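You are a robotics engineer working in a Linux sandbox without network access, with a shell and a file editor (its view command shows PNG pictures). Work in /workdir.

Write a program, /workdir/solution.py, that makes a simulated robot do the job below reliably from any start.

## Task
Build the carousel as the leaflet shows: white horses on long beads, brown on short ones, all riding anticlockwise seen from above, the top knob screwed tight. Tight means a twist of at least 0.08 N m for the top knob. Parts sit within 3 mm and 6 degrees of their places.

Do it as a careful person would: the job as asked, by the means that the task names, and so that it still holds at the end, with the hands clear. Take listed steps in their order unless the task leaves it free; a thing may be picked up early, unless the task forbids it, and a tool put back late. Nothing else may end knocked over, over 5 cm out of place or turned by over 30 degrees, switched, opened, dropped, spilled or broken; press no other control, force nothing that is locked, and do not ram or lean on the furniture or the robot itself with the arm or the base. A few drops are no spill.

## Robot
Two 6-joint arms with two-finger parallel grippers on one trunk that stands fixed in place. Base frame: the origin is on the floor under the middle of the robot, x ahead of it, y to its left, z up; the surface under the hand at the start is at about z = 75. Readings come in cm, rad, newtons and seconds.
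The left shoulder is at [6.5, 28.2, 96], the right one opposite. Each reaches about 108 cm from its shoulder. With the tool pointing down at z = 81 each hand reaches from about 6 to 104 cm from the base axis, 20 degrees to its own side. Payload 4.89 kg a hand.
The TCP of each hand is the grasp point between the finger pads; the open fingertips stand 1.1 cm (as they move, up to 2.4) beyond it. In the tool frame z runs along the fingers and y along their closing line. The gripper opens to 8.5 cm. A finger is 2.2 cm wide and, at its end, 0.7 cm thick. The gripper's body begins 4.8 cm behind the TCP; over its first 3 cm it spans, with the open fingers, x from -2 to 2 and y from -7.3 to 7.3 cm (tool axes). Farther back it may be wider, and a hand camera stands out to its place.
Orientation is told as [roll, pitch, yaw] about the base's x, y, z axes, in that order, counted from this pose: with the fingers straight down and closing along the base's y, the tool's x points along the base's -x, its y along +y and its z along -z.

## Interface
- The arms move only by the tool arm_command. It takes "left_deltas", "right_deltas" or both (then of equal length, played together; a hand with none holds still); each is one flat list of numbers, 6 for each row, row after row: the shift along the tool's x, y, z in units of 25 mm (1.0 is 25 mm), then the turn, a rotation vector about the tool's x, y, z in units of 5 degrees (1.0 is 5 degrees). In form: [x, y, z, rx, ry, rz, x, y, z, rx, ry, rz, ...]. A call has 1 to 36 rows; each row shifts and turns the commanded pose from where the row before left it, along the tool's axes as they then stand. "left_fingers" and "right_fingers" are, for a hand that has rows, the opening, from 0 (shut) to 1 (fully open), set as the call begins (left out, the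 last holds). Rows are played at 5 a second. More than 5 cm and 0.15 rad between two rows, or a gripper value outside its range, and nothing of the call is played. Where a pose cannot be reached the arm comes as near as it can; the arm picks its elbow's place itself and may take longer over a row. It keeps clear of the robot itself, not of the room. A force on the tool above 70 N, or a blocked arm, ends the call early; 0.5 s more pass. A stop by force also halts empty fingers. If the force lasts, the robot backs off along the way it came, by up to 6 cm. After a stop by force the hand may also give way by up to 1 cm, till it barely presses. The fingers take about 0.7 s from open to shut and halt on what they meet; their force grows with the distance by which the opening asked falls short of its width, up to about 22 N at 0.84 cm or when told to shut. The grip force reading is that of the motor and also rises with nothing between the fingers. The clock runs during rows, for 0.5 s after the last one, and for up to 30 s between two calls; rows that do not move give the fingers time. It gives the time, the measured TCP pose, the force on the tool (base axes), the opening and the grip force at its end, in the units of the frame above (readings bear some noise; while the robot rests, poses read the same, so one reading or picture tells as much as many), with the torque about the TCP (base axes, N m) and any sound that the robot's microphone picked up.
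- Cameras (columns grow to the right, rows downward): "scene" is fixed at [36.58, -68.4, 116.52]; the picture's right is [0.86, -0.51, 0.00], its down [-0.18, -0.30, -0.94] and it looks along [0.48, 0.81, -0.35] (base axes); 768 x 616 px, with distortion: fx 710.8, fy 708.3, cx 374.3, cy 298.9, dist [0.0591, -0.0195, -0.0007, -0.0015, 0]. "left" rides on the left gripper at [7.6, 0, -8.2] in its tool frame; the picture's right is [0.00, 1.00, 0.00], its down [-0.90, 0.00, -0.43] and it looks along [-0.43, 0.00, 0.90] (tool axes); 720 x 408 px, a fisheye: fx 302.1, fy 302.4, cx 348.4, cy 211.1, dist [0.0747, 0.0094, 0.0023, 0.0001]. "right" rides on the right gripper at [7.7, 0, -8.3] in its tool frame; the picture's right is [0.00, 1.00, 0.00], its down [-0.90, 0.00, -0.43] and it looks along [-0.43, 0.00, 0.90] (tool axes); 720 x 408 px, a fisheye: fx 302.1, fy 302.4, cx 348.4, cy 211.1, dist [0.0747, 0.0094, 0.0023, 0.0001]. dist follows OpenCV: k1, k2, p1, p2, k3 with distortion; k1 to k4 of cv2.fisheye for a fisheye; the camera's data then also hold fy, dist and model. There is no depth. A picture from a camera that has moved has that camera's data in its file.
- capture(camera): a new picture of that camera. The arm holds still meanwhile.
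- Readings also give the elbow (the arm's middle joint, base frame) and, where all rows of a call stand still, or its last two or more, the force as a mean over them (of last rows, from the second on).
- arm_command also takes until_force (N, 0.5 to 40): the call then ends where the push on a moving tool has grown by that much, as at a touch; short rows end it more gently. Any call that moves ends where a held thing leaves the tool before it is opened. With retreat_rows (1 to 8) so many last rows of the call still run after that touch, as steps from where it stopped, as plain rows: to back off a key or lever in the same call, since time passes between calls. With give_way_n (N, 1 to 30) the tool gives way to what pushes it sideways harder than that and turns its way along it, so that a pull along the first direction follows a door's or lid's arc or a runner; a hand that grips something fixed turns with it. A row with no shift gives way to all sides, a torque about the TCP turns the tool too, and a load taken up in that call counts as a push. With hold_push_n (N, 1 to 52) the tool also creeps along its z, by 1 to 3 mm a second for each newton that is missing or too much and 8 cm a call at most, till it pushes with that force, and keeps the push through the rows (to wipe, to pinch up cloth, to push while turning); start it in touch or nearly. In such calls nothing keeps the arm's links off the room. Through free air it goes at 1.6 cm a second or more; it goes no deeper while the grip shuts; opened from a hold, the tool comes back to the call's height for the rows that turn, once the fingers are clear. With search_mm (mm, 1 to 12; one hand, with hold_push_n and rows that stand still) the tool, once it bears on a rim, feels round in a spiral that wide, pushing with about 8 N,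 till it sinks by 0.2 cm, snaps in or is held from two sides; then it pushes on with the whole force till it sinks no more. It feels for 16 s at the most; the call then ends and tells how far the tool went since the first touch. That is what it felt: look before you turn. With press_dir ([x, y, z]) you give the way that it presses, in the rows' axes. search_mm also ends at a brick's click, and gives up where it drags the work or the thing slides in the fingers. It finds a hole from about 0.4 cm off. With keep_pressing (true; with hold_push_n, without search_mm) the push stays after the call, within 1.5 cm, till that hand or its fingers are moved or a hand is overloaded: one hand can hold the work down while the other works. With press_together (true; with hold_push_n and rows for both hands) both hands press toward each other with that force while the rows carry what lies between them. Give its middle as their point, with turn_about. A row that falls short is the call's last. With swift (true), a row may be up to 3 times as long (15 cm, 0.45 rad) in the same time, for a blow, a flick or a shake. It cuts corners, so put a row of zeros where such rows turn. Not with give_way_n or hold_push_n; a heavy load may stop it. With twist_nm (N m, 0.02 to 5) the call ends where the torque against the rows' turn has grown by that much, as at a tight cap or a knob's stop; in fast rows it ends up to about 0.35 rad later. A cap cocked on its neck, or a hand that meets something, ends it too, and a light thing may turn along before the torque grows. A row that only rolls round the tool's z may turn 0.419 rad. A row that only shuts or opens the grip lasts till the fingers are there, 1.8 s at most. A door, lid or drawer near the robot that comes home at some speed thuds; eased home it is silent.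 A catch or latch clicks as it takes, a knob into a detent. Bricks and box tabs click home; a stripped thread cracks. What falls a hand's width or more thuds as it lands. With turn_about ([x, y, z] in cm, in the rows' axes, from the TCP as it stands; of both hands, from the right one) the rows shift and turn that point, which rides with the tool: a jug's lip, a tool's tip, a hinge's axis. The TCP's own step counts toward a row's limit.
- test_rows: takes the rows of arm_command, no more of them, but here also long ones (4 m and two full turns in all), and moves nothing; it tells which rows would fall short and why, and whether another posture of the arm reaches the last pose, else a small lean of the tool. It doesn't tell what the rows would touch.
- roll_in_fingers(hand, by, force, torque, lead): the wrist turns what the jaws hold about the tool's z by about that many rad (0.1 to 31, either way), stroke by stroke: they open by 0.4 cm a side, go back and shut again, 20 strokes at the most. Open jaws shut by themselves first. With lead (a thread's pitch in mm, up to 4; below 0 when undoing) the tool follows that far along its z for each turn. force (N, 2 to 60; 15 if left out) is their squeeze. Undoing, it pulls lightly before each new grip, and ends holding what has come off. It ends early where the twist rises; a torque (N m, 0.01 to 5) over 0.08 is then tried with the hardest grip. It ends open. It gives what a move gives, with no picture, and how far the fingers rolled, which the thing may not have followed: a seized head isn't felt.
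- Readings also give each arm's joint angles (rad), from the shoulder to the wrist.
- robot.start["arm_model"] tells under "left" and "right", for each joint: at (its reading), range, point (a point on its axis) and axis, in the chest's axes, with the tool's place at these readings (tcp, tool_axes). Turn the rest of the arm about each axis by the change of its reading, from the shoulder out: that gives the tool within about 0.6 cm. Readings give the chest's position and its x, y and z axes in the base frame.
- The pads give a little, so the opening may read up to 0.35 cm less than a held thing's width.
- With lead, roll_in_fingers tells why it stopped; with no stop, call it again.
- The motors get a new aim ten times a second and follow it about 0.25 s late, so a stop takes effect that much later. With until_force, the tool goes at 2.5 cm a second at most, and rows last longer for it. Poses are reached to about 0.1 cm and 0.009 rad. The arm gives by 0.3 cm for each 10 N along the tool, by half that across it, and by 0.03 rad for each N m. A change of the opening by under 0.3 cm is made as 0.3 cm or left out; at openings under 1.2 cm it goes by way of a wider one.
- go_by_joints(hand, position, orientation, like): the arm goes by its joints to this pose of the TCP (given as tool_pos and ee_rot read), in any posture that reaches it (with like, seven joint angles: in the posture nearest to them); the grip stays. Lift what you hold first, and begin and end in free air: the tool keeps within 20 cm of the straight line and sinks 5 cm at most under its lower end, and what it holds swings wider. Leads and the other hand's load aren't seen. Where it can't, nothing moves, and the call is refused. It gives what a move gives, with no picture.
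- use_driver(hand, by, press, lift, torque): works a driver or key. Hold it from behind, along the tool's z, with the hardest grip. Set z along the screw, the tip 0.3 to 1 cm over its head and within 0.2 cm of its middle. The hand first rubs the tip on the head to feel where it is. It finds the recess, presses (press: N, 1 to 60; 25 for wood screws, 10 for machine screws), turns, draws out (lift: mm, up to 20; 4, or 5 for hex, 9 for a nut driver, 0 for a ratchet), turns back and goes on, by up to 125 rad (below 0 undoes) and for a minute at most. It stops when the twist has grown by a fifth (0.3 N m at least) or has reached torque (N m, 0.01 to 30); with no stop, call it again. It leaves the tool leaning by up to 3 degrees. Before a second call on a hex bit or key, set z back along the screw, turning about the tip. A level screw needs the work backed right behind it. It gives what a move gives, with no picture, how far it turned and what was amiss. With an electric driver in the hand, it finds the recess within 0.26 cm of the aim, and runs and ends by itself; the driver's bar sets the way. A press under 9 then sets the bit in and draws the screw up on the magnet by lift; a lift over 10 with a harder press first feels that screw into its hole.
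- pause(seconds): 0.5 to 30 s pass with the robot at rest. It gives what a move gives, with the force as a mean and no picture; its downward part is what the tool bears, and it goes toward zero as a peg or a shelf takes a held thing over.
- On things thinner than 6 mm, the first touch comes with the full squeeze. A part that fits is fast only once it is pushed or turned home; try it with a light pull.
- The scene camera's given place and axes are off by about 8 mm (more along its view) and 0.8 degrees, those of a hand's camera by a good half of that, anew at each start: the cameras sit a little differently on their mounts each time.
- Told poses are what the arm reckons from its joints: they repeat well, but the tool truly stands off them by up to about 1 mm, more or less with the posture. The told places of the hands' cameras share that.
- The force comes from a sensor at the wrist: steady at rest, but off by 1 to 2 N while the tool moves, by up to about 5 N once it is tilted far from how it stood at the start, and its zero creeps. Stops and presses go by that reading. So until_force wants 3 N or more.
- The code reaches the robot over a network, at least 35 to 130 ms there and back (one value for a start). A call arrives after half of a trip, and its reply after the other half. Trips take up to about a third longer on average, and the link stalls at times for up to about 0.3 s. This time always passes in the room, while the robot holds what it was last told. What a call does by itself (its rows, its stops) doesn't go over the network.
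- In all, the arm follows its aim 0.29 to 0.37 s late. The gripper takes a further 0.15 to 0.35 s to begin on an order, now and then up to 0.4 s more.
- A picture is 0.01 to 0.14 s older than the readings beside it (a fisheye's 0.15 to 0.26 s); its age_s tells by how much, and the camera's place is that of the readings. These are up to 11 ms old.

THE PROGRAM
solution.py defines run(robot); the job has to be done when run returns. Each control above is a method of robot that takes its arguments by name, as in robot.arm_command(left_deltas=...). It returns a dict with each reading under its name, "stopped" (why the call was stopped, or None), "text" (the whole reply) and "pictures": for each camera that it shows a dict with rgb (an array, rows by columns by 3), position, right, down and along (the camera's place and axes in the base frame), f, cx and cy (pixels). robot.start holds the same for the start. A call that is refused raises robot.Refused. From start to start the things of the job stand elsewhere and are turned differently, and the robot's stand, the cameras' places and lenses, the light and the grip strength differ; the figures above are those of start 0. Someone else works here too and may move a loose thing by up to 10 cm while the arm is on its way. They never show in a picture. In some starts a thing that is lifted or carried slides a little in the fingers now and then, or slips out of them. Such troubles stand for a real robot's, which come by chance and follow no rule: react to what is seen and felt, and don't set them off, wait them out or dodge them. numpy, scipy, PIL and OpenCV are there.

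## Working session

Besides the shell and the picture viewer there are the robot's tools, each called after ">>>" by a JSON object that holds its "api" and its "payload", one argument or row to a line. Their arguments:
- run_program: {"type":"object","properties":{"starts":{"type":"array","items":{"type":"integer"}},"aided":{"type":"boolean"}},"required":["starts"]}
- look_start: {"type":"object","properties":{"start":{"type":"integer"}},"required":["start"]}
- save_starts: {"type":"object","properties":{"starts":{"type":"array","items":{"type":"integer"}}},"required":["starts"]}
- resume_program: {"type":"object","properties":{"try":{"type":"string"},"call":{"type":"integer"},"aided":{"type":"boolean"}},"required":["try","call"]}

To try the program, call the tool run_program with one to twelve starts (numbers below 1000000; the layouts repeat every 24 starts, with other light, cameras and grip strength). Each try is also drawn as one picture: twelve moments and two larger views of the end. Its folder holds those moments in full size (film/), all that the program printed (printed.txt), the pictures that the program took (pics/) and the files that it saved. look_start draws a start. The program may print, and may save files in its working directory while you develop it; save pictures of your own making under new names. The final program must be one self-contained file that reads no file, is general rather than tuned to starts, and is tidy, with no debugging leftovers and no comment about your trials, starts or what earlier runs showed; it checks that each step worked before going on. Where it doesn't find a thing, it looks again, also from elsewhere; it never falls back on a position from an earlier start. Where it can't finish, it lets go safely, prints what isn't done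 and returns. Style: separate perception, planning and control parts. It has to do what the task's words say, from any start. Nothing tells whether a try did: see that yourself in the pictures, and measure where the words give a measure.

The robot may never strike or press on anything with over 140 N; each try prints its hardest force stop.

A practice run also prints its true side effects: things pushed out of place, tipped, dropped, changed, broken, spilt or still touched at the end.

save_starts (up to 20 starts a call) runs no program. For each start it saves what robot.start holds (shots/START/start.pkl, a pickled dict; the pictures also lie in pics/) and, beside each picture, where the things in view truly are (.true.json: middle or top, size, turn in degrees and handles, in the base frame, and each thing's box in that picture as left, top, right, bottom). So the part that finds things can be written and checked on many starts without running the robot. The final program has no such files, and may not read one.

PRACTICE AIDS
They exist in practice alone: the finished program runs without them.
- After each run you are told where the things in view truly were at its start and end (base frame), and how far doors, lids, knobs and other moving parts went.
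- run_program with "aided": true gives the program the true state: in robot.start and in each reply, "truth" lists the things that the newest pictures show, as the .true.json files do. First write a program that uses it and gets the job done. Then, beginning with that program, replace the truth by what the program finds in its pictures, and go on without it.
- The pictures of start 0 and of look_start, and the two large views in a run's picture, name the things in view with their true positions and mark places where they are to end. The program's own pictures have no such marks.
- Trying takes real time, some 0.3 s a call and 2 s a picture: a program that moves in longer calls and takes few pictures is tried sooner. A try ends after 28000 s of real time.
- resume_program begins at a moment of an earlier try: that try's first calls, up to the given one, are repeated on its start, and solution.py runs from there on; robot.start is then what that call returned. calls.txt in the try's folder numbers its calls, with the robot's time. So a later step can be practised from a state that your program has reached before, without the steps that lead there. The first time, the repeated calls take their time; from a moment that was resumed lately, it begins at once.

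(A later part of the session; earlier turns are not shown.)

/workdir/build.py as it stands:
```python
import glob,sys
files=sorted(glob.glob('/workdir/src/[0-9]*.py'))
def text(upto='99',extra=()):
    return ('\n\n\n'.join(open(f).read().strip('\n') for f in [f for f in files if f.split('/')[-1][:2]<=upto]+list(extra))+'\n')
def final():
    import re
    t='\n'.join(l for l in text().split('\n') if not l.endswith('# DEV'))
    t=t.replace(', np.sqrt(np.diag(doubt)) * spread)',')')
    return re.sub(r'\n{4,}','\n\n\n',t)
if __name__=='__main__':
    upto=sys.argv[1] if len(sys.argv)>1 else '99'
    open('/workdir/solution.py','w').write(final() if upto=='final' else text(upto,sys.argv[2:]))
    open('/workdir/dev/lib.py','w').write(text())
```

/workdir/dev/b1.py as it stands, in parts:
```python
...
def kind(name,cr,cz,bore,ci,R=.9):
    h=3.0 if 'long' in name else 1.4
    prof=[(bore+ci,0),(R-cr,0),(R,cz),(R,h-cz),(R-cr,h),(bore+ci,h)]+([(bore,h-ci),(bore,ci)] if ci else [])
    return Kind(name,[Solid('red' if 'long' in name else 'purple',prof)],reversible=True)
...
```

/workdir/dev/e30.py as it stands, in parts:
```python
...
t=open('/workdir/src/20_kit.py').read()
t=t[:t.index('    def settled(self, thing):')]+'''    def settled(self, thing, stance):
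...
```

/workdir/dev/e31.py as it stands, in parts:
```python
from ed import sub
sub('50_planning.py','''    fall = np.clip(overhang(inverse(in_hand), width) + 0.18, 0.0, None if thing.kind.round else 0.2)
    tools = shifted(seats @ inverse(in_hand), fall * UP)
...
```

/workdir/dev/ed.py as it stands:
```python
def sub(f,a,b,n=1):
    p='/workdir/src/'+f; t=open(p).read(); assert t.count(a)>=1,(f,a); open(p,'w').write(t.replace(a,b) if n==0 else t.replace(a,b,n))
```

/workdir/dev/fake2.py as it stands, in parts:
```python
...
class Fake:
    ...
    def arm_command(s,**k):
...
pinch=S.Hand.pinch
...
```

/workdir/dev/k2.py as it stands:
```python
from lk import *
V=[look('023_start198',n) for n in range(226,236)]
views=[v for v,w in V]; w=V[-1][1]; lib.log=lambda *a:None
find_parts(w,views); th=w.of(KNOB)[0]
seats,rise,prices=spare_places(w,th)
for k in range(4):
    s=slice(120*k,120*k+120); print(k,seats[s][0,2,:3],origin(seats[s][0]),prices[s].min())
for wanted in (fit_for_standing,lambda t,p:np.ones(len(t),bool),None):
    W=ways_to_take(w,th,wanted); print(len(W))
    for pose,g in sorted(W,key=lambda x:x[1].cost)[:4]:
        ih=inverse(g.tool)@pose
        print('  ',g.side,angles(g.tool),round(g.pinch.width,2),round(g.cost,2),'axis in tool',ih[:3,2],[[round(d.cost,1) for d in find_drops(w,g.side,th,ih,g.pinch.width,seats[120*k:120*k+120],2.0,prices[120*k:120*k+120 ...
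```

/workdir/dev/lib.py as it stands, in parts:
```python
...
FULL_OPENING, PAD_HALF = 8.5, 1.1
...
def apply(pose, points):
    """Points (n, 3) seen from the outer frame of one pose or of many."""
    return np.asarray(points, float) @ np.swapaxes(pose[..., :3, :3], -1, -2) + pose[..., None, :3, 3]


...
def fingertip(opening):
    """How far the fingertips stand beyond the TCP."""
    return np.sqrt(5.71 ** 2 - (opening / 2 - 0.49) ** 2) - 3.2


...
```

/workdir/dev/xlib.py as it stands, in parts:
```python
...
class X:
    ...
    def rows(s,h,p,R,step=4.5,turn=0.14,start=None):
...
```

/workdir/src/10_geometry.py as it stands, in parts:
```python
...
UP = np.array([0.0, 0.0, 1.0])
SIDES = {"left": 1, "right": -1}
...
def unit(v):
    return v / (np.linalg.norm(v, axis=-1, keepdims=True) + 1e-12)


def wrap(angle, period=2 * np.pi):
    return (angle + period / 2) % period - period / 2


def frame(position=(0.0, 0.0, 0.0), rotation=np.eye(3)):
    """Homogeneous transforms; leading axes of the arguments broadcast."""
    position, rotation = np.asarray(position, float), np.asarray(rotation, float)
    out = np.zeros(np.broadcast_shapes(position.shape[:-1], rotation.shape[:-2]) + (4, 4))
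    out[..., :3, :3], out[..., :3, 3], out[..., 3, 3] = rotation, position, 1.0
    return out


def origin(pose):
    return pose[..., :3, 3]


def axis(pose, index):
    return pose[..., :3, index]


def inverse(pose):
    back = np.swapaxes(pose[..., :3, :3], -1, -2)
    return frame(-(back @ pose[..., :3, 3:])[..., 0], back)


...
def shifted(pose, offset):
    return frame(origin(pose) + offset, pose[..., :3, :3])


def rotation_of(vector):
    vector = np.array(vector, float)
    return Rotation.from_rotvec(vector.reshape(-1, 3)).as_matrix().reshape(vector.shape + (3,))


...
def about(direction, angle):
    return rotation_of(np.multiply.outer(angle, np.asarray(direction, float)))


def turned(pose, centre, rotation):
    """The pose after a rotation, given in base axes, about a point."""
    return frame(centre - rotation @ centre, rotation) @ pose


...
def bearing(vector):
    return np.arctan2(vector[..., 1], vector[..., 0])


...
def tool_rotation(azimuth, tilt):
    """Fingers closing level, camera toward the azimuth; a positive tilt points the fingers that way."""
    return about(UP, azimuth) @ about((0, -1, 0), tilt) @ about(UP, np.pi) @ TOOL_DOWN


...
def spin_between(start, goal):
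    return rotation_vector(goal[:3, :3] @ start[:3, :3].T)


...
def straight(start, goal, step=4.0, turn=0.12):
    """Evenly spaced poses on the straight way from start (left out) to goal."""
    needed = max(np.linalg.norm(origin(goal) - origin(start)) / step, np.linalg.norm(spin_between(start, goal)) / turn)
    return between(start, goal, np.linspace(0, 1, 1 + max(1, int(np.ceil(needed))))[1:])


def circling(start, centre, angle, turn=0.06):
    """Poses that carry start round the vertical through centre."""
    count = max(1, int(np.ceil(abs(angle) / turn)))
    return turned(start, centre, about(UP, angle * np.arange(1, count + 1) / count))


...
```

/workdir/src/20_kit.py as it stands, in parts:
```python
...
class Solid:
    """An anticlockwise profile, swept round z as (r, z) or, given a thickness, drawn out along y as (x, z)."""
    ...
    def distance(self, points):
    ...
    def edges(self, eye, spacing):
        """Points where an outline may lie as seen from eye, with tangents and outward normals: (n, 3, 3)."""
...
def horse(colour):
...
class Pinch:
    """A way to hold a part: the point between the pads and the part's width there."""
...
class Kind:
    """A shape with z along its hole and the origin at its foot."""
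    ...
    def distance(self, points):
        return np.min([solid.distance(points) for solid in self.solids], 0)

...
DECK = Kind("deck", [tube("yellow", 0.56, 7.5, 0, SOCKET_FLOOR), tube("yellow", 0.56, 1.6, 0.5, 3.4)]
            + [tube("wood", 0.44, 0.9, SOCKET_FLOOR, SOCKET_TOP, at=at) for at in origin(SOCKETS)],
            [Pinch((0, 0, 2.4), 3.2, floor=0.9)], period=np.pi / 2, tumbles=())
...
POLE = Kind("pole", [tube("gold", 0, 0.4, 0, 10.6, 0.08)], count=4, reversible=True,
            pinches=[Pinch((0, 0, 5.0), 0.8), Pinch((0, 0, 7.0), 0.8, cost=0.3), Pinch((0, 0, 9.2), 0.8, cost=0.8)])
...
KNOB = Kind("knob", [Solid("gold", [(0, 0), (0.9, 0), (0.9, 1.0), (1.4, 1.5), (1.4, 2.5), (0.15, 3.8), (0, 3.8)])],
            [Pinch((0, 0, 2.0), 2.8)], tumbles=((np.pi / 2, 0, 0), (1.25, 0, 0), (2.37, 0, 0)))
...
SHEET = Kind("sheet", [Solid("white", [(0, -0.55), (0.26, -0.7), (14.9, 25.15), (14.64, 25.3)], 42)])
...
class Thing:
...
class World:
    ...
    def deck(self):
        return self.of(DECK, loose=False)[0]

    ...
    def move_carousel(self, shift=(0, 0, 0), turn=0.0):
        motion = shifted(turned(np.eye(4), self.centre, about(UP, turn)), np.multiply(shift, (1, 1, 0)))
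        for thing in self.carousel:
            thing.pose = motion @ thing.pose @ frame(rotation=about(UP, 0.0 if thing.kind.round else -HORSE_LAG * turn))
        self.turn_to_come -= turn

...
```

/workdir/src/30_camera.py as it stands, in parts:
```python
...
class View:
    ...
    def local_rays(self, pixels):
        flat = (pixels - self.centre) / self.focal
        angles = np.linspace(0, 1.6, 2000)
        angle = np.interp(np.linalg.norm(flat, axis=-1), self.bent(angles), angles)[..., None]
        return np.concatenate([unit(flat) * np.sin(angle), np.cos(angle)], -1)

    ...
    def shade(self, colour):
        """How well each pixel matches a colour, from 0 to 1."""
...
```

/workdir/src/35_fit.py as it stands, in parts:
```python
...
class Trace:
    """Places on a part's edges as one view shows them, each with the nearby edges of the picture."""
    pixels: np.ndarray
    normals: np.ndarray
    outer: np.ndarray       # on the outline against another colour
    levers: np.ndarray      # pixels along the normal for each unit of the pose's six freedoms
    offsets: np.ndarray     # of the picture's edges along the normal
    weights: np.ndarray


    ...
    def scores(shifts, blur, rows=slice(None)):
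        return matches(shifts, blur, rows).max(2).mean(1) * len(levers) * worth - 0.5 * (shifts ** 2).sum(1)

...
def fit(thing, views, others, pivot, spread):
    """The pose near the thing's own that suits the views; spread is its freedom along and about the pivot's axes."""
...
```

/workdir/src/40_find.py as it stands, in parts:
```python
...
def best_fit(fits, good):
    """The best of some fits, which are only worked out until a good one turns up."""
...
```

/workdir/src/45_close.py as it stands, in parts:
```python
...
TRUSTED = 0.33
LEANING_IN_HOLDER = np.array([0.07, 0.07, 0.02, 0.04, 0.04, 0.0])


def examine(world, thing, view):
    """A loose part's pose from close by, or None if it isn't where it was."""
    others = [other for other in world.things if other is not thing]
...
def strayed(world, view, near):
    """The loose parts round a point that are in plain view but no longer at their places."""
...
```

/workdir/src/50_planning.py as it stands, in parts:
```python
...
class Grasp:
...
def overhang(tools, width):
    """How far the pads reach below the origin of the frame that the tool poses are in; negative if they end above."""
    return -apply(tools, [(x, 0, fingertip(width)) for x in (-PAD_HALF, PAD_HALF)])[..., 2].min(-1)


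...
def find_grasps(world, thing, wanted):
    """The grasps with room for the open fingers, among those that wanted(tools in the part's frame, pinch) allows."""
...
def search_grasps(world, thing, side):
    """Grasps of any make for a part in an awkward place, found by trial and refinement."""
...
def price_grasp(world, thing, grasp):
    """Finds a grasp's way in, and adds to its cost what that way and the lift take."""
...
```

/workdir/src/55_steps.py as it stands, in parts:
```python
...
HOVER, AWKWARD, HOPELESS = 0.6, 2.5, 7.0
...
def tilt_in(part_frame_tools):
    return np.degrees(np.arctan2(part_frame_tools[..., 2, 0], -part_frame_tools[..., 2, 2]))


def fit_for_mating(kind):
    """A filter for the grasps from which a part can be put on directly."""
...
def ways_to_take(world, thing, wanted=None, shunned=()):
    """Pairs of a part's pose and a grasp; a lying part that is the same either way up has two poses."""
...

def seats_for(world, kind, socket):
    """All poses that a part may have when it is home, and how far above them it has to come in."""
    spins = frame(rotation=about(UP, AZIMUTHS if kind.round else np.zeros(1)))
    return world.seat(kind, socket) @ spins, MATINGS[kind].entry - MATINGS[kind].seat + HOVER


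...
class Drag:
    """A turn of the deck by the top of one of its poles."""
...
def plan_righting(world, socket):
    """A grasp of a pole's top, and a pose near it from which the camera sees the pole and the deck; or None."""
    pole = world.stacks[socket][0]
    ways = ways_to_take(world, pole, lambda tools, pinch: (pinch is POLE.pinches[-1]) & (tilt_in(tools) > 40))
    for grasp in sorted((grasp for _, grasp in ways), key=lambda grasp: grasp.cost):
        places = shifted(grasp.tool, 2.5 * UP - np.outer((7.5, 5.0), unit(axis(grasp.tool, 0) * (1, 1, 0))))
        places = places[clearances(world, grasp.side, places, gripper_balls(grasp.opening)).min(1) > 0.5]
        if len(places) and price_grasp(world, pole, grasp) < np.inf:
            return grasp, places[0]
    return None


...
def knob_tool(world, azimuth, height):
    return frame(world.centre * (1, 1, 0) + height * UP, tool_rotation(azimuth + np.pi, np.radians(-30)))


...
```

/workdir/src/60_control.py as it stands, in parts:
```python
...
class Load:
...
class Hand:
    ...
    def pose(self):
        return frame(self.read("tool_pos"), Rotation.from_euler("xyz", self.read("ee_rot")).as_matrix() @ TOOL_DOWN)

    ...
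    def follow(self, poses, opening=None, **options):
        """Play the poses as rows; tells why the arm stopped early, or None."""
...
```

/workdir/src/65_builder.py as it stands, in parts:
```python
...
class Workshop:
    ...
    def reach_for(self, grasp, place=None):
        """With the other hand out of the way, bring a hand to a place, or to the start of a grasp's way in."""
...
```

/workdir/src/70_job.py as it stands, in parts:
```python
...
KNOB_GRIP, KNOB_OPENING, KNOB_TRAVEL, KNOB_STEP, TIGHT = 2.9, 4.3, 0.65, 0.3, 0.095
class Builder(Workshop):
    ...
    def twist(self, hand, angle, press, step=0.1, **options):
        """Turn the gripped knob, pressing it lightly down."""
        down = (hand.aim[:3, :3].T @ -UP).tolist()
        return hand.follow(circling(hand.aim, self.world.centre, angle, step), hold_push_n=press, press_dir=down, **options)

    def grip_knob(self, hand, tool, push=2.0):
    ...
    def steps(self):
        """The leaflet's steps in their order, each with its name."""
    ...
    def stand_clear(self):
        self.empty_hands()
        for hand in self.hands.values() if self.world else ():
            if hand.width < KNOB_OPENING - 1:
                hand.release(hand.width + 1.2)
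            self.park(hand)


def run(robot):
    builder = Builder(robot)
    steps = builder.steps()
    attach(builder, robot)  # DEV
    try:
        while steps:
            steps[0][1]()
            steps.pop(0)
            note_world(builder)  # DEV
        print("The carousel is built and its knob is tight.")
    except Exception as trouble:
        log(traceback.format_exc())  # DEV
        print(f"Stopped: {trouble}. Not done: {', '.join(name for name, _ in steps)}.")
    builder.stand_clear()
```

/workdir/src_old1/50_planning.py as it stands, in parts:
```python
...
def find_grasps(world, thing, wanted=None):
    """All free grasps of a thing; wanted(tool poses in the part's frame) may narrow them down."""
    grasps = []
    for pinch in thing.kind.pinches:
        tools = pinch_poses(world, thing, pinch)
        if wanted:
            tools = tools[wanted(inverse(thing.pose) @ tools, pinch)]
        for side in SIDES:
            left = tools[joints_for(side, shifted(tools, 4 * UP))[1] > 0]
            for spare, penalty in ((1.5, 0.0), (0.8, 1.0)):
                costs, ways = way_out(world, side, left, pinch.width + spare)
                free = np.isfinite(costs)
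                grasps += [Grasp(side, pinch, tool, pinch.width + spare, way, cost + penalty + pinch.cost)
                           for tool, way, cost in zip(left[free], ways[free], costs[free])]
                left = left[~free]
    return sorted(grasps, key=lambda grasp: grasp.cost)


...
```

```bash
cd /workdir/dev; cat > e32.py <<'EOF'
from ed import sub
sub('50_planning.py','''    return -apply(tools, [(x, 0, fingertip(width)) for x in (-PAD_HALF, PAD_HALF)])[..., 2].min(-1)
''','''    corners = [(x, side * (width / 2 + 1.4), fingertip(width)) for x in (-PAD_HALF, PAD_HALF) for side in (1, -1)]
    return -apply(tools, corners)[..., 2].min(-1)
''')
EOF
PYTHONPATH=. python e32.py; cd ..; python build.py 99 dev/aid2.py; cd dev; (OMP_NUM_THREADS=1 python k1.py 023_start198 knob 226-235 > /tmp/k1.txt 2>&1 &  OMP_NUM_THREADS=1 python k2.py > /tmp/k2.txt 2>&1; wait); cat /tmp/k1.txt /tmp/k2.txt
```

```text
   cand knob 0.43 0.62 170.5 [76.59  5.74 77.35] -0.72
   cand knob 0.12 0.62 170.5 [76.59  5.74 77.35] -0.72
   cand knob 0.11 0.34 34.0 [81.38 -2.47 80.72] -0.71
   cand knob 0.09 0.62 167.5 [76.59  5.74 77.35] -0.72
cpu 5.009656667709351
knob [76.59  5.74 77.35] up [ 0.17  0.67 -0.72] stance 3
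plan cpu 18.467334747314453
left (65, -6) 2.9096525625749066 2.3186811981348496
drop [66.73  6.01 77.3 ] [ 0.25  0.97 -0.  ] (-178, 40) 7.0788021077200485
then mate ('right', (-166, -30), np.float64(0.7106650474621911))
0 [0. 0. 1.] [64.88  5.56 75.9 ] 0.2188059732678884
1 [ 0.25  0.97 -0.  ] [65.03  7.46 77.3 ] 5.612747538801079
2 [0.24 0.92 0.32] [65.02  7.36 76.76] 5.5411460656389595
3 [ 0.17  0.68 -0.72] [64.98  6.88 78.73] 12.218805973267889
0
0
80
   left (63, -1) 2.92 2.15 axis in tool [ 0.66 -0.21  0.72] [[], [np.float64(7.2), np.float64(7.4), np.float64(7.7)], [np.float64(8.0), np.float64(8.2), np.float64(8.3)], [np.float64(12.8), np.float64(12.8), np.float64(12.8)]]
   left (62, -4) 2.92 2.15 axis in tool [ 0.69 -0.22  0.69] [[], [np.float64(7.1), np.float64(7.3), np.float64(7.3)], [np.float64(7.9), np.float64(8.0), np.float64(7.9)], [np.float64(12.9), np.float64(12.9), np.float64(12.9)]]
   left (62, -1) 2.92 2.15 axis in tool [ 0.65 -0.22  0.72] [[], [np.float64(7.2), np.float64(7.4), np.float64(7.7)], [np.float64(8.1), np.float64(8.3), np.float64(8.1)], [np.float64(12.8), np.float64(12.8), np.float64(12.8)]]
   left (63, -2) 2.92 2.15 axis in tool [ 0.67 -0.21  0.71] [[], [np.float64(7.1), np.float64(7.3), np.float64(7.5)], [np.float64(8.0), np.float64(8.0), np.float64(8.2)], [np.float64(12.8), np.float64(12.8), np.float64(12.8)]]
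```

```bash
cd /workdir; awk 'length>120 && !/# DEV$/ {print FILENAME":"FNR": "$0}' src/*.py | sed 's#src/##'
```

```text
10_geometry.py:144:     shift, spin = (np.multiply.outer(share, whole) for whole in (origin(goal) - origin(start), spin_between(start, goal)))
10_geometry.py:201:     body += [(x, y, z, 0.35) for x, z in ((8.8, -8.15), (6.2, -9.2), (7.6, -11.3), (9.9, -10.2)) for y in (-1.4, 0, 1.4)]
20_kit.py:22:         self.corners = self.at + [(x, sign * (thickness / 2 if thickness else x), z) for x, z in self.profile for sign in (1, -1)]
20_kit.py:49:                 found += [(p + side * self.thickness / 2, run, normal + side) for side in (sideways, -sideways) for p in line]
20_kit.py:54:                 turns = about(UP, np.linspace(0, 2 * np.pi, int(np.clip(6.3 * start[0] / spacing, 14, 90)), endpoint=False))
20_kit.py:127:         return np.concatenate([frame(rotation=about(UP, np.arange(0, span - 1e-6, step))) @ pose for pose, span in stances])
20_kit.py:138:         return max(min(tilt, np.pi - tilt) if self.reversible else tilt, abs(wrap(spin, self.period)) if self.period else 0)
20_kit.py:152: LONG_BEAD = Kind("long bead", [tube("red", 0.48, 0.885, 0, 3.0, 0.11)], [Pinch((0, 0, 1.8), 1.8)], count=2, reversible=True)
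20_kit.py:153: SHORT_BEAD = Kind("short bead", [tube("purple", 0.48, 0.885, 0, 1.4, 0.11)], [Pinch((0, 0, 0.9), 1.8)], count=2, reversible=True)
20_kit.py:168: LEAFLET = Kind("leaflet on its stand", [Solid("white", [(-0.1, -1), (16, -1), (16, 25.5), (14.6, 25.5), (-0.1, -0.5)], 43)])
30_camera.py:106:                      (np.log(saturation), np.log(saturations, dtype=np.float32), 0.45), (brightness, brightnesses, 0.25))
30_camera.py:127:         features.append((view.local_rays(np.array([p.pt for p in points])), np.sqrt(marks / marks.sum(1, keepdims=True))))
30_camera.py:149:         x = least_squares(lambda x: np.r_[misses(x)[kept], 0.4 * x / usual], x, loss="cauchy", f_scale=scale, x_scale=usual).x
35_fit.py:50:     points, tangents, outward = apply(thing.pose, edges[:, 0]), *(unit(edges[:, i]) @ thing.pose[:3, :3].T for i in (1, 2))
35_fit.py:90:     fitting = np.where(outer[:, None], (0.12 + 0.88 * inside) * (1 - 0.6 * outside), 0.05 + 0.45 * np.maximum(inside, outside))
35_fit.py:96:     return Trace(pixels, normals, outer, levers, np.take_along_axis(offsets, best, 1), np.take_along_axis(weights, best, 1))
35_fit.py:101:     levers, offsets, weights = (np.concatenate([getattr(t, name) for t in traces]) for name in ("levers", "offsets", "weights"))
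35_fit.py:105:         return weights[rows] * np.exp(-0.5 * ((offsets[rows] - ((shifts - start) @ levers[rows].T)[..., None]) / blur) ** 2)
35_fit.py:114:         shifts = np.vstack([start, trials[np.argsort(-scores(trials, blur, slice(None, None, len(levers) // 200 + 1)))[:12]]])
35_fit.py:143:         trial.pose = pivot @ frame((shift * spread)[:3], rotation_of((shift * spread)[3:])) @ inverse(pivot) @ thing.pose
40_find.py:27:         full = (sum(view.shade(kind.colour).ravel()[index] * seen for view, (index, seen) in zip(self.views, self.lookups))
40_find.py:37:             scores.append(sum(cv2.filter2D(layer, -1, k, borderType=cv2.BORDER_CONSTANT) for layer, k in zip(full, kernel) if k.any()))
40_find.py:138:     result = best_fit((fit(Thing(SHEET, pose), views, [], pose, np.array([1.2, 1.5, 0, 0, 0, 0.04])) for pose in guesses), good=0.85)
45_close.py:17:     result = best_fit((fit(Thing(thing.kind, pose), [view], others, frame(thing.middle), spread) for pose in poses), good=0.7)
45_close.py:53:         other = best_fit((fit(trial, [view], [], pivot, np.array([0.3, 0.1, 0.3, 0.04, 0.1, 0.04])) for trial in slid), good=0.75)
45_close.py:59:         other = best_fit((fit(trial, [view], [], pivot, np.array([0.25, 0.2, 0.25, 0.1, 0.1, 0.1])) for trial in swung), good=0.65)
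45_close.py:93:     result = fit(pole, views, others, frame(origin(pole.pose) + POLE_PIVOT * UP), np.array([0.04, 0.04, 0.02, 0.05, 0.05, 0]))
45_close.py:123:     trials = [Thing(DECK, turned(deck.pose, world.centre, about(UP, turn))) for turn in (0, 0.25, -0.25, 0.5, -0.5, 0.75)]
45_close.py:129:         world.move_carousel(origin(result.pose) - origin(deck.pose), wrap(bearing(axis(inverse(deck.pose) @ result.pose, 0)), np.pi / 2))
50_planning.py:13:     spans = [np.linspace(low + 0.3, high - 0.3, 2 + int((high - low - 0.6) / step)) for low, high in zip(kind.low, kind.high)]
50_planning.py:40:     overlap = ((points.min(0) - reach < (middles + halves)[:, None]) & (points.max(0) + reach > (middles - halves)[:, None])).all(2)
50_planning.py:45:             np.minimum.at(room[:, index + 1], able[rows], things[index].distance(points[rows, near[cols]]) - radii[near[cols]])
50_planning.py:94:     """Tool poses that take this pinch, with the pads clear of the ground now and, if they can be, once it is turned over."""
50_planning.py:112:             shift += rotation[:, 2] * np.clip(0.1 + pinch.floor - apply(inverse(thing.pose), corners)[:, 2].min(), 0.0, 0.15)
50_planning.py:147:     flaws = 6 * np.maximum(0, 0.55 - hold) + 12 * (span[:, 0] ** 2 + span[:, 2] ** 2) / widths ** 2 + 5 * np.maximum(0, widths - 5.4)
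50_planning.py:170:             costs[rows] = flaws[rows] + np.interp(room, (-9, 0.12, 0.5), (200, 2, 0)) + np.exp(-slack[kept[rows]] / 0.04)
50_planning.py:174:     grasps = [Grasp(side, Pinch(tuple(centres[i]), widths[i]), tools[i], openings[i], 1 + flaws[i]) for i in elite if flaws[i] < 2.2]
55_steps.py:9: SURVEY = [((68, 22, 106), 170, 0), ((76, 24, 101), 80, 0), ((74, 28, 101), -22, 25), ((88, 24, 100), -25, 40), ((82, 7, 101), -38, 40)]
55_steps.py:52:         grasps = find_grasps(world, posed, wanted) if wanted else [g for side in SIDES for g in search_grasps(world, posed, side)]
55_steps.py:53:         ways += [(pose, grasp) for grasp in grasps if not any(np.abs(grasp.tool - tool).max() < 0.3 for tool in shunned)]
55_steps.py:134:             if bound + drop_cost < best_cost and price_grasp(world, plan.thing, grasp) < np.inf and plan.cost + drop_cost < best_cost:
55_steps.py:174:     for grasp in sorted((grasp for _, grasp in ways_to_take(world, thing, fit_for_standing)), key=lambda grasp: grasp.cost):
55_steps.py:234:             options += [(Drag(socket, Grasp(side, pinch, arc[0], opening, cost + 0.3 * len(stack)), steps[-1], follow), arc[-1])
55_steps.py:258:     grasps = sorted((grasp for _, grasp in ways_to_take(world, horse, fit_for_mating(horse.kind))), key=lambda grasp: grasp.cost)
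55_steps.py:286:     return frame(np.multiply(position, (1, SIDES[side], 1)), tool_rotation(SIDES[side] * np.radians(azimuth), np.radians(tilt)))
60_control.py:51:             self.reading = self.robot.arm_command(**{f"{self.side}_deltas": rows[first:first + 36].ravel().tolist()}, **options)
60_control.py:64:         """Keep the held part's pose up to date, and notice when the fingers hold nothing, or only the shaft it was on."""
60_control.py:89:         self.follow(np.concatenate([straight(self.aim, near, 0.5), straight(near, shifted(goal, -0.2 * UP), 0.12)]), until_force=force)
65_builder.py:110:         gone = [t for t in strayed(self.world, view, thing.middle) if all(np.linalg.norm(t.middle - p) > 1 for p in self.doubted)]
65_builder.py:123:         hand.load = Load(thing, grasp.pinch, shifted(in_hand, -apply(in_hand, [grasp.pinch.centre])[0] * (0, 1, 0)), hand.width)
70_job.py:267:         return hand.follow(circling(hand.aim, self.world.centre, angle, step), hold_push_n=press, press_dir=down, **options)
70_job.py:301:         """Turn the knob clockwise till it is tight, in short steps, since from then on the whole carousel turns along."""
70_job.py:304:         hand = self.reach_for(Grasp(side, KNOB.pinches[0], knob_tool(self.world, first, top), KNOB_OPENING, 0.0, 4 * UP))
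```

```bash
cd /workdir/dev; cat > e33.py <<'EOF'
from ed import sub
f='10_geometry.py'
sub(f,'''    shift, spin = (np.multiply.outer(share, whole) for whole in (origin(goal) - origin(start), spin_between(start, goal)))
''','''    shift = np.multiply.outer(share, origin(goal) - origin(start))
    spin = np.multiply.outer(share, spin_between(start, goal))
''')
sub(f,'''    body += [(x, y, z, 0.35) for x, z in ((8.8, -8.15), (6.2, -9.2), (7.6, -11.3), (9.9, -10.2)) for y in (-1.4, 0, 1.4)]
''','''    camera_edges = (8.8, -8.15), (6.2, -9.2), (7.6, -11.3), (9.9, -10.2)
    body += [(x, y, z, 0.35) for x, z in camera_edges for y in (-1.4, 0, 1.4)]
''')
f='20_kit.py'
sub(f,'''        self.corners = self.at + [(x, sign * (thickness / 2 if thickness else x), z) for x, z in self.profile for sign in (1, -1)]
''','''        self.corners = self.at + [(x, sign * (thickness / 2 if thickness else x), z)
                                  for x, z in self.profile for sign in (1, -1)]
''')
sub(f,'''                found += [(p + side * self.thickness / 2, run, normal + side) for side in (sideways, -sideways) for p in line]
''','''                for side in (sideways, -sideways):
                    found += [(p + side * self.thickness / 2, run, normal + side) for p in line]
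''')
sub(f,'''                turns = about(UP, np.linspace(0, 2 * np.pi, int(np.clip(6.3 * start[0] / spacing, 14, 90)), endpoint=False))
''','''                on_rim = int(np.clip(6.3 * start[0] / spacing, 14, 90))
                turns = about(UP, np.linspace(0, 2 * np.pi, on_rim, endpoint=False))
''')
sub(f,'''        return np.concatenate([frame(rotation=about(UP, np.arange(0, span - 1e-6, step))) @ pose for pose, span in stances])
''','''        yawed = [frame(rotation=about(UP, np.arange(0, span - 1e-6, step))) @ pose for pose, span in stances]
        return np.concatenate(yawed)
''')
sub(f,'''        return max(min(tilt, np.pi - tilt) if self.reversible else tilt, abs(wrap(spin, self.period)) if self.period else 0)
''','''        tilt = min(tilt, np.pi - tilt) if self.reversible else tilt
        return max(tilt, abs(wrap(spin, self.period)) if self.period else 0)
''')
sub(f,'''[Pinch((0, 0, 1.8), 1.8)], count=2, reversible=True)''','''[Pinch((0, 0, 1.8), 1.8)],
                 count=2, reversible=True)''')
sub(f,'''[Pinch((0, 0, 0.9), 1.8)], count=2, reversible=True)''','''[Pinch((0, 0, 0.9), 1.8)],
                  count=2, reversible=True)''')
sub(f,'''Kind("leaflet on its stand", [Solid(''','''Kind("leaflet on its stand",
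               [Solid(''')
f='30_camera.py'
sub(f,'''0.45), (brightness, brightnesses, 0.25))''','''0.45),
                     (brightness, brightnesses, 0.25))''')
sub(f,'''        features.append((view.local_rays(np.array([p.pt for p in points])), np.sqrt(marks / marks.sum(1, keepdims=True))))
''','''        pixels = np.array([point.pt for point in points])
        features.append((view.local_rays(pixels), np.sqrt(marks / marks.sum(1, keepdims=True))))
''')
sub(f,'''x, loss="cauchy", f_scale=scale, x_scale=usual).x''','''x,
                          loss="cauchy", f_scale=scale, x_scale=usual).x''')
f='35_fit.py'
sub(f,'''    points, tangents, outward = apply(thing.pose, edges[:, 0]), *(unit(edges[:, i]) @ thing.pose[:3, :3].T for i in (1, 2))
''','''    points = apply(thing.pose, edges[:, 0])
    tangents, outward = (unit(edges[:, i]) @ thing.pose[:3, :3].T for i in (1, 2))
''')
sub(f,'''(1 - 0.6 * outside), 0.05 +''','''(1 - 0.6 * outside),
                       0.05 +''')
sub(f,'''    return Trace(pixels, normals, outer, levers, np.take_along_axis(offsets, best, 1), np.take_along_axis(weights, best, 1))
''','''    offsets, weights = np.take_along_axis(offsets, best, 1), np.take_along_axis(weights, best, 1)
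    return Trace(outer, levers, offsets, weights)
''')
sub(f,'''    pixels: np.ndarray
    normals: np.ndarray
    outer:''','''    outer:''')
sub(f,'''    levers, offsets, weights = (np.concatenate([getattr(t, name) for t in traces]) for name in ("levers", "offsets", "weights"))
''','''    levers, offsets, weights = map(np.concatenate, zip(*[(t.levers, t.offsets, t.weights) for t in traces]))
''')
sub(f,'''        return weights[rows] * np.exp(-0.5 * ((offsets[rows] - ((shifts - start) @ levers[rows].T)[..., None]) / blur) ** 2)
''','''        misses = offsets[rows] - ((shifts - start) @ levers[rows].T)[..., None]
        return weights[rows] * np.exp(-0.5 * (misses / blur) ** 2)
''')
sub(f,'''        shifts = np.vstack([start, trials[np.argsort(-scores(trials, blur, slice(None, None, len(levers) // 200 + 1)))[:12]]])
''','''        sample = slice(None, None, len(levers) // 200 + 1)
        shifts = np.vstack([start, trials[np.argsort(-scores(trials, blur, sample))[:12]]])
''')
sub(f,'''        trial.pose = pivot @ frame((shift * spread)[:3], rotation_of((shift * spread)[3:])) @ inverse(pivot) @ thing.pose
''','''        motion = frame((shift * spread)[:3], rotation_of((shift * spread)[3:]))
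        trial.pose = pivot @ motion @ inverse(pivot) @ thing.pose
''')
f='40_find.py'
sub(f,'''        full = (sum(view.shade(kind.colour).ravel()[index] * seen for view, (index, seen) in zip(self.views, self.lookups))
                / self.witnesses) ** 2
''','''        votes = (view.shade(kind.colour).ravel()[index] * seen for view, (index, seen) in zip(self.views, self.lookups))
        full = (sum(votes) / self.witnesses) ** 2
''')
sub(f,'''borderType=cv2.BORDER_CONSTANT) for layer, k in zip(full, kernel) if k.any()))''','''borderType=cv2.BORDER_CONSTANT)
                              for layer, k in zip(full, kernel) if k.any()))''')
sub(f,'''    result = best_fit((fit(Thing(SHEET, pose), views, [], pose, np.array([1.2, 1.5, 0, 0, 0, 0.04])) for pose in guesses), good=0.85)
''','''    spread = np.array([1.2, 1.5, 0, 0, 0, 0.04])
    result = best_fit((fit(Thing(SHEET, pose), views, [], pose, spread) for pose in guesses), good=0.85)
''')
f='45_close.py'
sub(f,'''    result = best_fit((fit(Thing(thing.kind, pose), [view], others, frame(thing.middle), spread) for pose in poses), good=0.7)
''','''    trials = [Thing(thing.kind, pose) for pose in poses]
    result = best_fit((fit(trial, [view], others, frame(thing.middle), spread) for trial in trials), good=0.7)
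''')
sub(f,'''np.array([0.3, 0.1, 0.3, 0.04, 0.1, 0.04])''','SLID')
sub(f,'''np.array([0.25, 0.2, 0.25, 0.1, 0.1, 0.1])''','SWUNG')
sub(f,'''np.array([0.04, 0.04, 0.02, 0.05, 0.05, 0])''','LEANING_IN_SOCKET')
sub(f,'''LEANING_IN_HOLDER = np.array([0.07, 0.07, 0.02, 0.04, 0.04, 0.0])
''','''LEANING_IN_HOLDER = np.array([0.07, 0.07, 0.02, 0.04, 0.04, 0.0])
LEANING_IN_SOCKET = np.array([0.04, 0.04, 0.02, 0.05, 0.05, 0.0])
SLID = np.array([0.3, 0.1, 0.3, 0.04, 0.1, 0.04])
SWUNG = np.array([0.25, 0.2, 0.25, 0.1, 0.1, 0.1])
''')
sub(f,'''    trials = [Thing(DECK, turned(deck.pose, world.centre, about(UP, turn))) for turn in (0, 0.25, -0.25, 0.5, -0.5, 0.75)]
''','''    trials = [Thing(DECK, pose) for pose in turned(deck.pose, world.centre, about(UP, (0, 0.25, -0.25, 0.5, -0.5, 0.75)))]
''')
sub(f,'''    trials = [Thing(DECK, pose) for pose in turned(deck.pose, world.centre, about(UP, (0, 0.25, -0.25, 0.5, -0.5, 0.75)))]
''','''    turns = about(UP, (0, 0.25, -0.25, 0.5, -0.5, 0.75))
    trials = [Thing(DECK, pose) for pose in turned(deck.pose, world.centre, turns)]
''')
sub(f,'''        world.move_carousel(origin(result.pose) - origin(deck.pose), wrap(bearing(axis(inverse(deck.pose) @ result.pose, 0)), np.pi / 2))''','''        turn = bearing(axis(inverse(deck.pose) @ result.pose, 0))
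        world.move_carousel(origin(result.pose) - origin(deck.pose), wrap(turn, DECK.period))''')
f='50_planning.py'
sub(f,'''int((high - low - 0.6) / step)) for low''','''int((high - low - 0.6) / step))
             for low''')
sub(f,'''    overlap = ((points.min(0) - reach < (middles + halves)[:, None]) & (points.max(0) + reach > (middles - halves)[:, None])).all(2)
''','''    lows, highs = (middles - halves)[:, None], (middles + halves)[:, None]
    overlap = ((points.min(0) - reach < highs) & (points.max(0) + reach > lows)).all(2)
''')
sub(f,'''            np.minimum.at(room[:, index + 1], able[rows], things[index].distance(points[rows, near[cols]]) - radii[near[cols]])
''','''            gaps = things[index].distance(points[rows, near[cols]]) - radii[near[cols]]
            np.minimum.at(room[:, index + 1], able[rows], gaps)
''')
sub(f,'''"""Tool poses that take this pinch, with the pads clear of the ground now and, if they can be, once it is turned over."""''','''"""Tool poses that take this pinch, with the pads clear of the ground now and, if possible, once it is righted."""''')
sub(f,'''            shift += rotation[:, 2] * np.clip(0.1 + pinch.floor - apply(inverse(thing.pose), corners)[:, 2].min(), 0.0, 0.15)
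''','''            lowest = apply(inverse(thing.pose), corners)[:, 2].min()
            shift += rotation[:, 2] * np.clip(0.1 + pinch.floor - lowest, 0.0, 0.15)
''')
sub(f,'''    flaws = 6 * np.maximum(0, 0.55 - hold) + 12 * (span[:, 0] ** 2 + span[:, 2] ** 2) / widths ** 2 + 5 * np.maximum(0, widths - 5.4)
''','''    skew = (span[:, 0] ** 2 + span[:, 2] ** 2) / widths ** 2
    flaws = 6 * np.maximum(0, 0.55 - hold) + 12 * skew + 5 * np.maximum(0, widths - 5.4)
''')
sub(f,'''            costs[rows] = flaws[rows] + np.interp(room, (-9, 0.12, 0.5), (200, 2, 0)) + np.exp(-slack[kept[rows]] / 0.04)
''','''            cramp = np.interp(room, (-9, 0.12, 0.5), (200, 2, 0))
            costs[rows] = flaws[rows] + cramp + np.exp(-slack[kept[rows]] / 0.04)
''')
sub(f,'''1 + flaws[i]) for i in elite if''','''1 + flaws[i])
              for i in elite if''')
f='55_steps.py'
sub(f,'''((74, 28, 101), -22, 25), ((88''','''((74, 28, 101), -22, 25),
          ((88''')
sub(f,'''        grasps = find_grasps(world, posed, wanted) if wanted else [g for side in SIDES for g in search_grasps(world, posed, side)]
        ways += [(pose, grasp) for grasp in grasps if not any(np.abs(grasp.tool - tool).max() < 0.3 for tool in shunned)]
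''','''        if wanted:
            grasps = find_grasps(world, posed, wanted)
        else:
            grasps = [grasp for side in SIDES for grasp in search_grasps(world, posed, side)]
        ways += [(pose, grasp) for grasp in grasps if all(np.abs(grasp.tool - tool).max() > 0.3 for tool in shunned)]
''')
sub(f,'''            if bound + drop_cost < best_cost and price_grasp(world, plan.thing, grasp) < np.inf and plan.cost + drop_cost < best_cost:
''','''            if bound + drop_cost < best_cost:
                price_grasp(world, plan.thing, grasp)
            if plan.cost + drop_cost < best_cost:
''')
sub(f,'''def seats_for(''','''def cheapest_grasps(world, thing, wanted):
    return sorted((grasp for _, grasp in ways_to_take(world, thing, wanted)), key=lambda grasp: grasp.cost)


def seats_for(''')
sub(f,'''sorted((grasp for _, grasp in ways_to_take(world, thing, fit_for_standing)), key=lambda grasp: grasp.cost):''','''cheapest_grasps(world, thing, fit_for_standing):''')
sub(f,'''sorted((grasp for _, grasp in ways_to_take(world, horse, fit_for_mating(horse.kind))), key=lambda grasp: grasp.cost)''','''cheapest_grasps(world, horse, fit_for_mating(horse.kind))''')
sub(f,'''    ways = ways_to_take(world, pole, lambda tools, pinch: (pinch is POLE.pinches[-1]) & (tilt_in(tools) > 40))
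    for grasp in sorted((grasp for _, grasp in ways), key=lambda grasp: grasp.cost):
''','''    for grasp in cheapest_grasps(world, pole, lambda tools, pinch: (pinch is POLE.pinches[-1]) & (tilt_in(tools) > 40)):
''')
sub(f,'''            options += [(Drag(socket, Grasp(side, pinch, arc[0], opening, cost + 0.3 * len(stack)), steps[-1], follow), arc[-1])
                        for arc, cost in zip(arcs, costs) if cost < AWKWARD + 1 / share]
''','''            for arc, cost in zip(arcs, costs):
                if cost < AWKWARD + 1 / share:
                    grasp = Grasp(side, pinch, arc[0], opening, cost + 0.3 * len(stack))
                    options.append((Drag(socket, grasp, steps[-1], follow), arc[-1]))
''')
sub(f,'''    return frame(np.multiply(position, (1, SIDES[side], 1)), tool_rotation(SIDES[side] * np.radians(azimuth), np.radians(tilt)))
''','''    rotation = tool_rotation(SIDES[side] * np.radians(azimuth), np.radians(tilt))
    return frame(np.multiply(position, (1, SIDES[side], 1)), rotation)
''')
f='60_control.py'
sub(f,'''            self.reading = self.robot.arm_command(**{f"{self.side}_deltas": rows[first:first + 36].ravel().tolist()}, **options)
''','''            deltas = {f"{self.side}_deltas": rows[first:first + 36].ravel().tolist()}
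            self.reading = self.robot.arm_command(**deltas, **options)
''')
sub(f,'''"""Keep the held part's pose up to date, and notice when the fingers hold nothing, or only the shaft it was on."""''','''"""Keep the held part's pose up to date, and notice when the fingers hold nothing, or only a shaft."""''')
sub(f,'''        self.follow(np.concatenate([straight(self.aim, near, 0.5), straight(near, shifted(goal, -0.2 * UP), 0.12)]), until_force=force)
''','''        way = np.concatenate([straight(self.aim, near, 0.5), straight(near, shifted(goal, -0.2 * UP), 0.12)])
        self.follow(way, until_force=force)
''')
f='65_builder.py'
sub(f,'''        gone = [t for t in strayed(self.world, view, thing.middle) if all(np.linalg.norm(t.middle - p) > 1 for p in self.doubted)]
        self.doubted += [t.middle for t in gone]
''','''        places = [other.middle for other in strayed(self.world, view, thing.middle)]
        gone = [place for place in places if all(np.linalg.norm(place - known) > 1 for known in self.doubted)]
        self.doubted += gone
''')
sub(f,'''        hand.load = Load(thing, grasp.pinch, shifted(in_hand, -apply(in_hand, [grasp.pinch.centre])[0] * (0, 1, 0)), hand.width)
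''','''        centred = shifted(in_hand, -apply(in_hand, [grasp.pinch.centre])[0] * (0, 1, 0))
        hand.load = Load(thing, grasp.pinch, centred, hand.width)
''')
f='70_job.py'
sub(f,'''        down = (hand.aim[:3, :3].T @ -UP).tolist()
        return hand.follow(circling(hand.aim, self.world.centre, angle, step), hold_push_n=press, press_dir=down, **options)
''','''        arc, down = circling(hand.aim, self.world.centre, angle, step), hand.aim[:3, :3].T @ -UP
        return hand.follow(arc, hold_push_n=press, press_dir=down.tolist(), **options)
''')
sub(f,'''"""Turn the knob clockwise till it is tight, in short steps, since from then on the whole carousel turns along."""''','''"""Turn the knob clockwise till it is tight, in short steps, since from then on the carousel turns along."""''')
sub(f,'''        hand = self.reach_for(Grasp(side, KNOB.pinches[0], knob_tool(self.world, first, top), KNOB_OPENING, 0.0, 4 * UP))
''','''        grasp = Grasp(side, KNOB.pinches[0], knob_tool(self.world, first, top), KNOB_OPENING, 0.0, 4 * UP)
        hand = self.reach_for(grasp)
''')
sub(f,'''    builder.stand_clear()''','''    with contextlib.suppress(Trouble, robot.Refused):
        builder.stand_clear()''')
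EOF
PYTHONPATH=. python e33.py; cd ..; awk 'length>120 && !/# DEV$/ {print FILENAME":"FNR": "$0}' src/*.py; grep -n "\.pixels\|\.normals" src/*.py; python build.py 99 dev/aid2.py; cd dev; (SEED=1 OMP_NUM_THREADS=1 python fake2.py 0,1,2,3,4,5 > /tmp/d1.txt 2>&1 & TUMBLE=4 SEED=2 OMP_NUM_THREADS=1 python fake2.py 6,7,8,9,10 > /tmp/d2.txt 2>&1; wait); cat /tmp/d1.txt /tmp/d2.txt | cut -c1-260
```

```text
Stopped: module 'p1' has no attribute 'sim'. Not done: finding the parts, the deck, the column, the poles, the beads, the horses, the canopy, the top knob, screwing the knob tight.
0 clock 57 calls 34 pics 10 cpu 0 {'FETCH': 0, 'DRAG': 0, 'ASIDE': 0, 'RIGHT': 0, 'ROUND': 0} [] [] Traceback (most recent call last):
  File "/workdir/dev/lib.py", line 2373, in run
    steps[0][1]()
    ~~~~~~~~~~~^^
  File "/workdir/dev/lib.py", line 1873, in survey
    self.world = self.world or find_board(views)
                               ~~~~~~~~~~^^^^^^^
  File "/workdir/dev/fake2.py", line 28, in <lambda>
    S.find_mount=lambda v:np.eye(4); S.find_board=lambda v:noisy(p1.sim(N)); S.find_leaflet=S.find_parts=S.find_deck_again=lambda *a:None
                                                                 ^^^^^^
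AttributeError: module 'p1' has no attribute 'sim'


Stopped: module 'p1' has no attribute 'sim'. Not done: finding the parts, the deck, the column, the poles, the beads, the horses, the canopy, the top knob, screwing the knob tight.
1 clock 56 calls 34 pics 10 cpu 0 {'FETCH': 0, 'DRAG': 0, 'ASIDE': 0, 'RIGHT': 0, 'ROUND': 0} [] [] Traceback (most recent call last):
  File "/workdir/dev/lib.py", line 2373, in run
    steps[0][1]()
    ~~~~~~~~~~~^^
  File "/workdir/dev/lib.py", line 1873, in survey
    self.world = self.world or find_board(views)
                               ~~~~~~~~~~^^^^^^^
  File "/workdir/dev/fake2.py", line 28, in <lambda>
    S.find_mount=lambda v:np.eye(4); S.find_board=lambda v:noisy(p1.sim(N)); S.find_leaflet=S.find_parts=S.find_deck_again=lambda *a:None
                                                                 ^^^^^^
AttributeError: module 'p1' has no attribute 'sim'


Stopped: module 'p1' has no attribute 'sim'. Not done: finding the parts, the deck, the column, the poles, the beads, the horses, the canopy, the top knob, screwing the knob tight.
2 clock 57 calls 34 pics 10 cpu 0 {'FETCH': 0, 'DRAG': 0, 'ASIDE': 0, 'RIGHT': 0, 'ROUND': 0} [] [] Traceback (most recent call last):
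  File "/workdir/dev/lib.py", line 2373, in run
    steps[0][1]()
    ~~~~~~~~~~~^^
  File "/workdir/dev/lib.py", line 1873, in survey
    self.world = self.world or find_board(views)
                               ~~~~~~~~~~^^^^^^^
  File "/workdir/dev/fake2.py", line 28, in <lambda>
    S.find_mount=lambda v:np.eye(4); S.find_board=lambda v:noisy(p1.sim(N)); S.find_leaflet=S.find_parts=S.find_deck_again=lambda *a:None
                                                                 ^^^^^^
AttributeError: module 'p1' has no attribute 'sim'


Stopped: module 'p1' has no attribute 'sim'. Not done: finding the parts, the deck, the column, the poles, the beads, the horses, the canopy, the top knob, screwing the knob tight.
3 clock 56 calls 34 pics 10 cpu 0 {'FETCH': 0, 'DRAG': 0, 'ASIDE': 0, 'RIGHT': 0, 'ROUND': 0} [] [] Traceback (most recent call last):
  File "/workdir/dev/lib.py", line 2373, in run
    steps[0][1]()
    ~~~~~~~~~~~^^
  File "/workdir/dev/lib.py", line 1873, in survey
    self.world = self.world or find_board(views)
                               ~~~~~~~~~~^^^^^^^
  File "/workdir/dev/fake2.py", line 28, in <lambda>
    S.find_mount=lambda v:np.eye(4); S.find_board=lambda v:noisy(p1.sim(N)); S.find_leaflet=S.find_parts=S.find_deck_again=lambda *a:None
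                                                                 ^^^^^^
AttributeError: module 'p1' has no attribute 'sim'


Stopped: module 'p1' has no attribute 'sim'. Not done: finding the parts, the deck, the column, the poles, the beads, the horses, the canopy, the top knob, screwing the knob tight.
4 clock 57 calls 34 pics 10 cpu 0 {'FETCH': 0, 'DRAG': 0, 'ASIDE': 0, 'RIGHT': 0, 'ROUND': 0} [] [] Traceback (most recent call last):
  File "/workdir/dev/lib.py", line 2373, in run
    steps[0][1]()
    ~~~~~~~~~~~^^
  File "/workdir/dev/lib.py", line 1873, in survey
    self.world = self.world or find_board(views)
                               ~~~~~~~~~~^^^^^^^
  File "/workdir/dev/fake2.py", line 28, in <lambda>
    S.find_mount=lambda v:np.eye(4); S.find_board=lambda v:noisy(p1.sim(N)); S.find_leaflet=S.find_parts=S.find_deck_again=lambda *a:None
                                                                 ^^^^^^
AttributeError: module 'p1' has no attribute 'sim'


Stopped: module 'p1' has no attribute 'sim'. Not done: finding the parts, the deck, the column, the poles, the beads, the horses, the canopy, the top knob, screwing the knob tight.
5 clock 57 calls 34 pics 10 cpu 0 {'FETCH': 0, 'DRAG': 0, 'ASIDE': 0, 'RIGHT': 0, 'ROUND': 0} [] [] Traceback (most recent call last):
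  File "/workdir/dev/lib.py", line 2373, in run
    steps[0][1]()
    ~~~~~~~~~~~^^
  File "/workdir/dev/lib.py", line 1873, in survey
    self.world = self.world or find_board(views)
                               ~~~~~~~~~~^^^^^^^
  File "/workdir/dev/fake2.py", line 28, in <lambda>
    S.find_mount=lambda v:np.eye(4); S.find_board=lambda v:noisy(p1.sim(N)); S.find_leaflet=S.find_parts=S.find_deck_again=lambda *a:None
                                                                 ^^^^^^
AttributeError: module 'p1' has no attribute 'sim'


Stopped: module 'p1' has no attribute 'sim'. Not done: finding the parts, the deck, the column, the poles, the beads, the horses, the canopy, the top knob, screwing the knob tight.
6 clock 56 calls 34 pics 10 cpu 0 {'FETCH': 0, 'DRAG': 0, 'ASIDE': 0, 'RIGHT': 0, 'ROUND': 0} [] [] Traceback (most recent call last):
  File "/workdir/dev/lib.py", line 2373, in run
    steps[0][1]()
    ~~~~~~~~~~~^^
  File "/workdir/dev/lib.py", line 1873, in survey
    self.world = self.world or find_board(views)
                               ~~~~~~~~~~^^^^^^^
  File "/workdir/dev/fake2.py", line 28, in <lambda>
    S.find_mount=lambda v:np.eye(4); S.find_board=lambda v:noisy(p1.sim(N)); S.find_leaflet=S.find_parts=S.find_deck_again=lambda *a:None
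                                                                 ^^^^^^
AttributeError: module 'p1' has no attribute 'sim'


Stopped: module 'p1' has no attribute 'sim'. Not done: finding the parts, the deck, the column, the poles, the beads, the horses, the canopy, the top knob, screwing the knob tight.
7 clock 56 calls 34 pics 10 cpu 0 {'FETCH': 0, 'DRAG': 0, 'ASIDE': 0, 'RIGHT': 0, 'ROUND': 0} [] [] Traceback (most recent call last):
  File "/workdir/dev/lib.py", line 2373, in run
    steps[0][1]()
    ~~~~~~~~~~~^^
  File "/workdir/dev/lib.py", line 1873, in survey
    self.world = self.world or find_board(views)
                               ~~~~~~~~~~^^^^^^^
  File "/workdir/dev/fake2.py", line 28, in <lambda>
    S.find_mount=lambda v:np.eye(4); S.find_board=lambda v:noisy(p1.sim(N)); S.find_leaflet=S.find_parts=S.find_deck_again=lambda *a:None
                                                                 ^^^^^^
AttributeError: module 'p1' has no attribute 'sim'


Stopped: module 'p1' has no attribute 'sim'. Not done: finding the parts, the deck, the column, the poles, the beads, the horses, the canopy, the top knob, screwing the knob tight.
8 clock 56 calls 34 pics 10 cpu 0 {'FETCH': 0, 'DRAG': 0, 'ASIDE': 0, 'RIGHT': 0, 'ROUND': 0} [] [] Traceback (most recent call last):
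  File "/workdir/dev/lib.py", line 2373, in run
    steps[0][1]()
    ~~~~~~~~~~~^^
  File "/workdir/dev/lib.py", line 1873, in survey
    self.world = self.world or find_board(views)
                               ~~~~~~~~~~^^^^^^^
  File "/workdir/dev/fake2.py", line 28, in <lambda>
    S.find_mount=lambda v:np.eye(4); S.find_board=lambda v:noisy(p1.sim(N)); S.find_leaflet=S.find_parts=S.find_deck_again=lambda *a:None
                                                                 ^^^^^^
AttributeError: module 'p1' has no attribute 'sim'


Stopped: module 'p1' has no attribute 'sim'. Not done: finding the parts, the deck, the column, the poles, the beads, the horses, the canopy, the top knob, screwing the knob tight.
9 clock 56 calls 34 pics 10 cpu 0 {'FETCH': 0, 'DRAG': 0, 'ASIDE': 0, 'RIGHT': 0, 'ROUND': 0} [] [] Traceback (most recent call last):
  File "/workdir/dev/lib.py", line 2373, in run
    steps[0][1]()
    ~~~~~~~~~~~^^
  File "/workdir/dev/lib.py", line 1873, in survey
    self.world = self.world or find_board(views)
                               ~~~~~~~~~~^^^^^^^
  File "/workdir/dev/fake2.py", line 28, in <lambda>
    S.find_mount=lambda v:np.eye(4); S.find_board=lambda v:noisy(p1.sim(N)); S.find_leaflet=S.find_parts=S.find_deck_again=lambda *a:None
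                                                                 ^^^^^^
AttributeError: module 'p1' has no attribute 'sim'


Stopped: module 'p1' has no attribute 'sim'. Not done: finding the parts, the deck, the column, the poles, the beads, the horses, the canopy, the top knob, screwing the knob tight.
10 clock 57 calls 34 pics 10 cpu 0 {'FETCH': 0, 'DRAG': 0, 'ASIDE': 0, 'RIGHT': 0, 'ROUND': 0} [] [] Traceback (most recent call last):
  File "/workdir/dev/lib.py", line 2373, in run
    steps[0][1]()
    ~~~~~~~~~~~^^
  File "/workdir/dev/lib.py", line 1873, in survey
    self.world = self.world or find_board(views)
                               ~~~~~~~~~~^^^^^^^
  File "/workdir/dev/fake2.py", line 28, in <lambda>
    S.find_mount=lambda v:np.eye(4); S.find_board=lambda v:noisy(p1.sim(N)); S.find_leaflet=S.find_parts=S.find_deck_again=lambda *a:None
                                                                 ^^^^^^
AttributeError: module 'p1' has no attribute 'sim'
```

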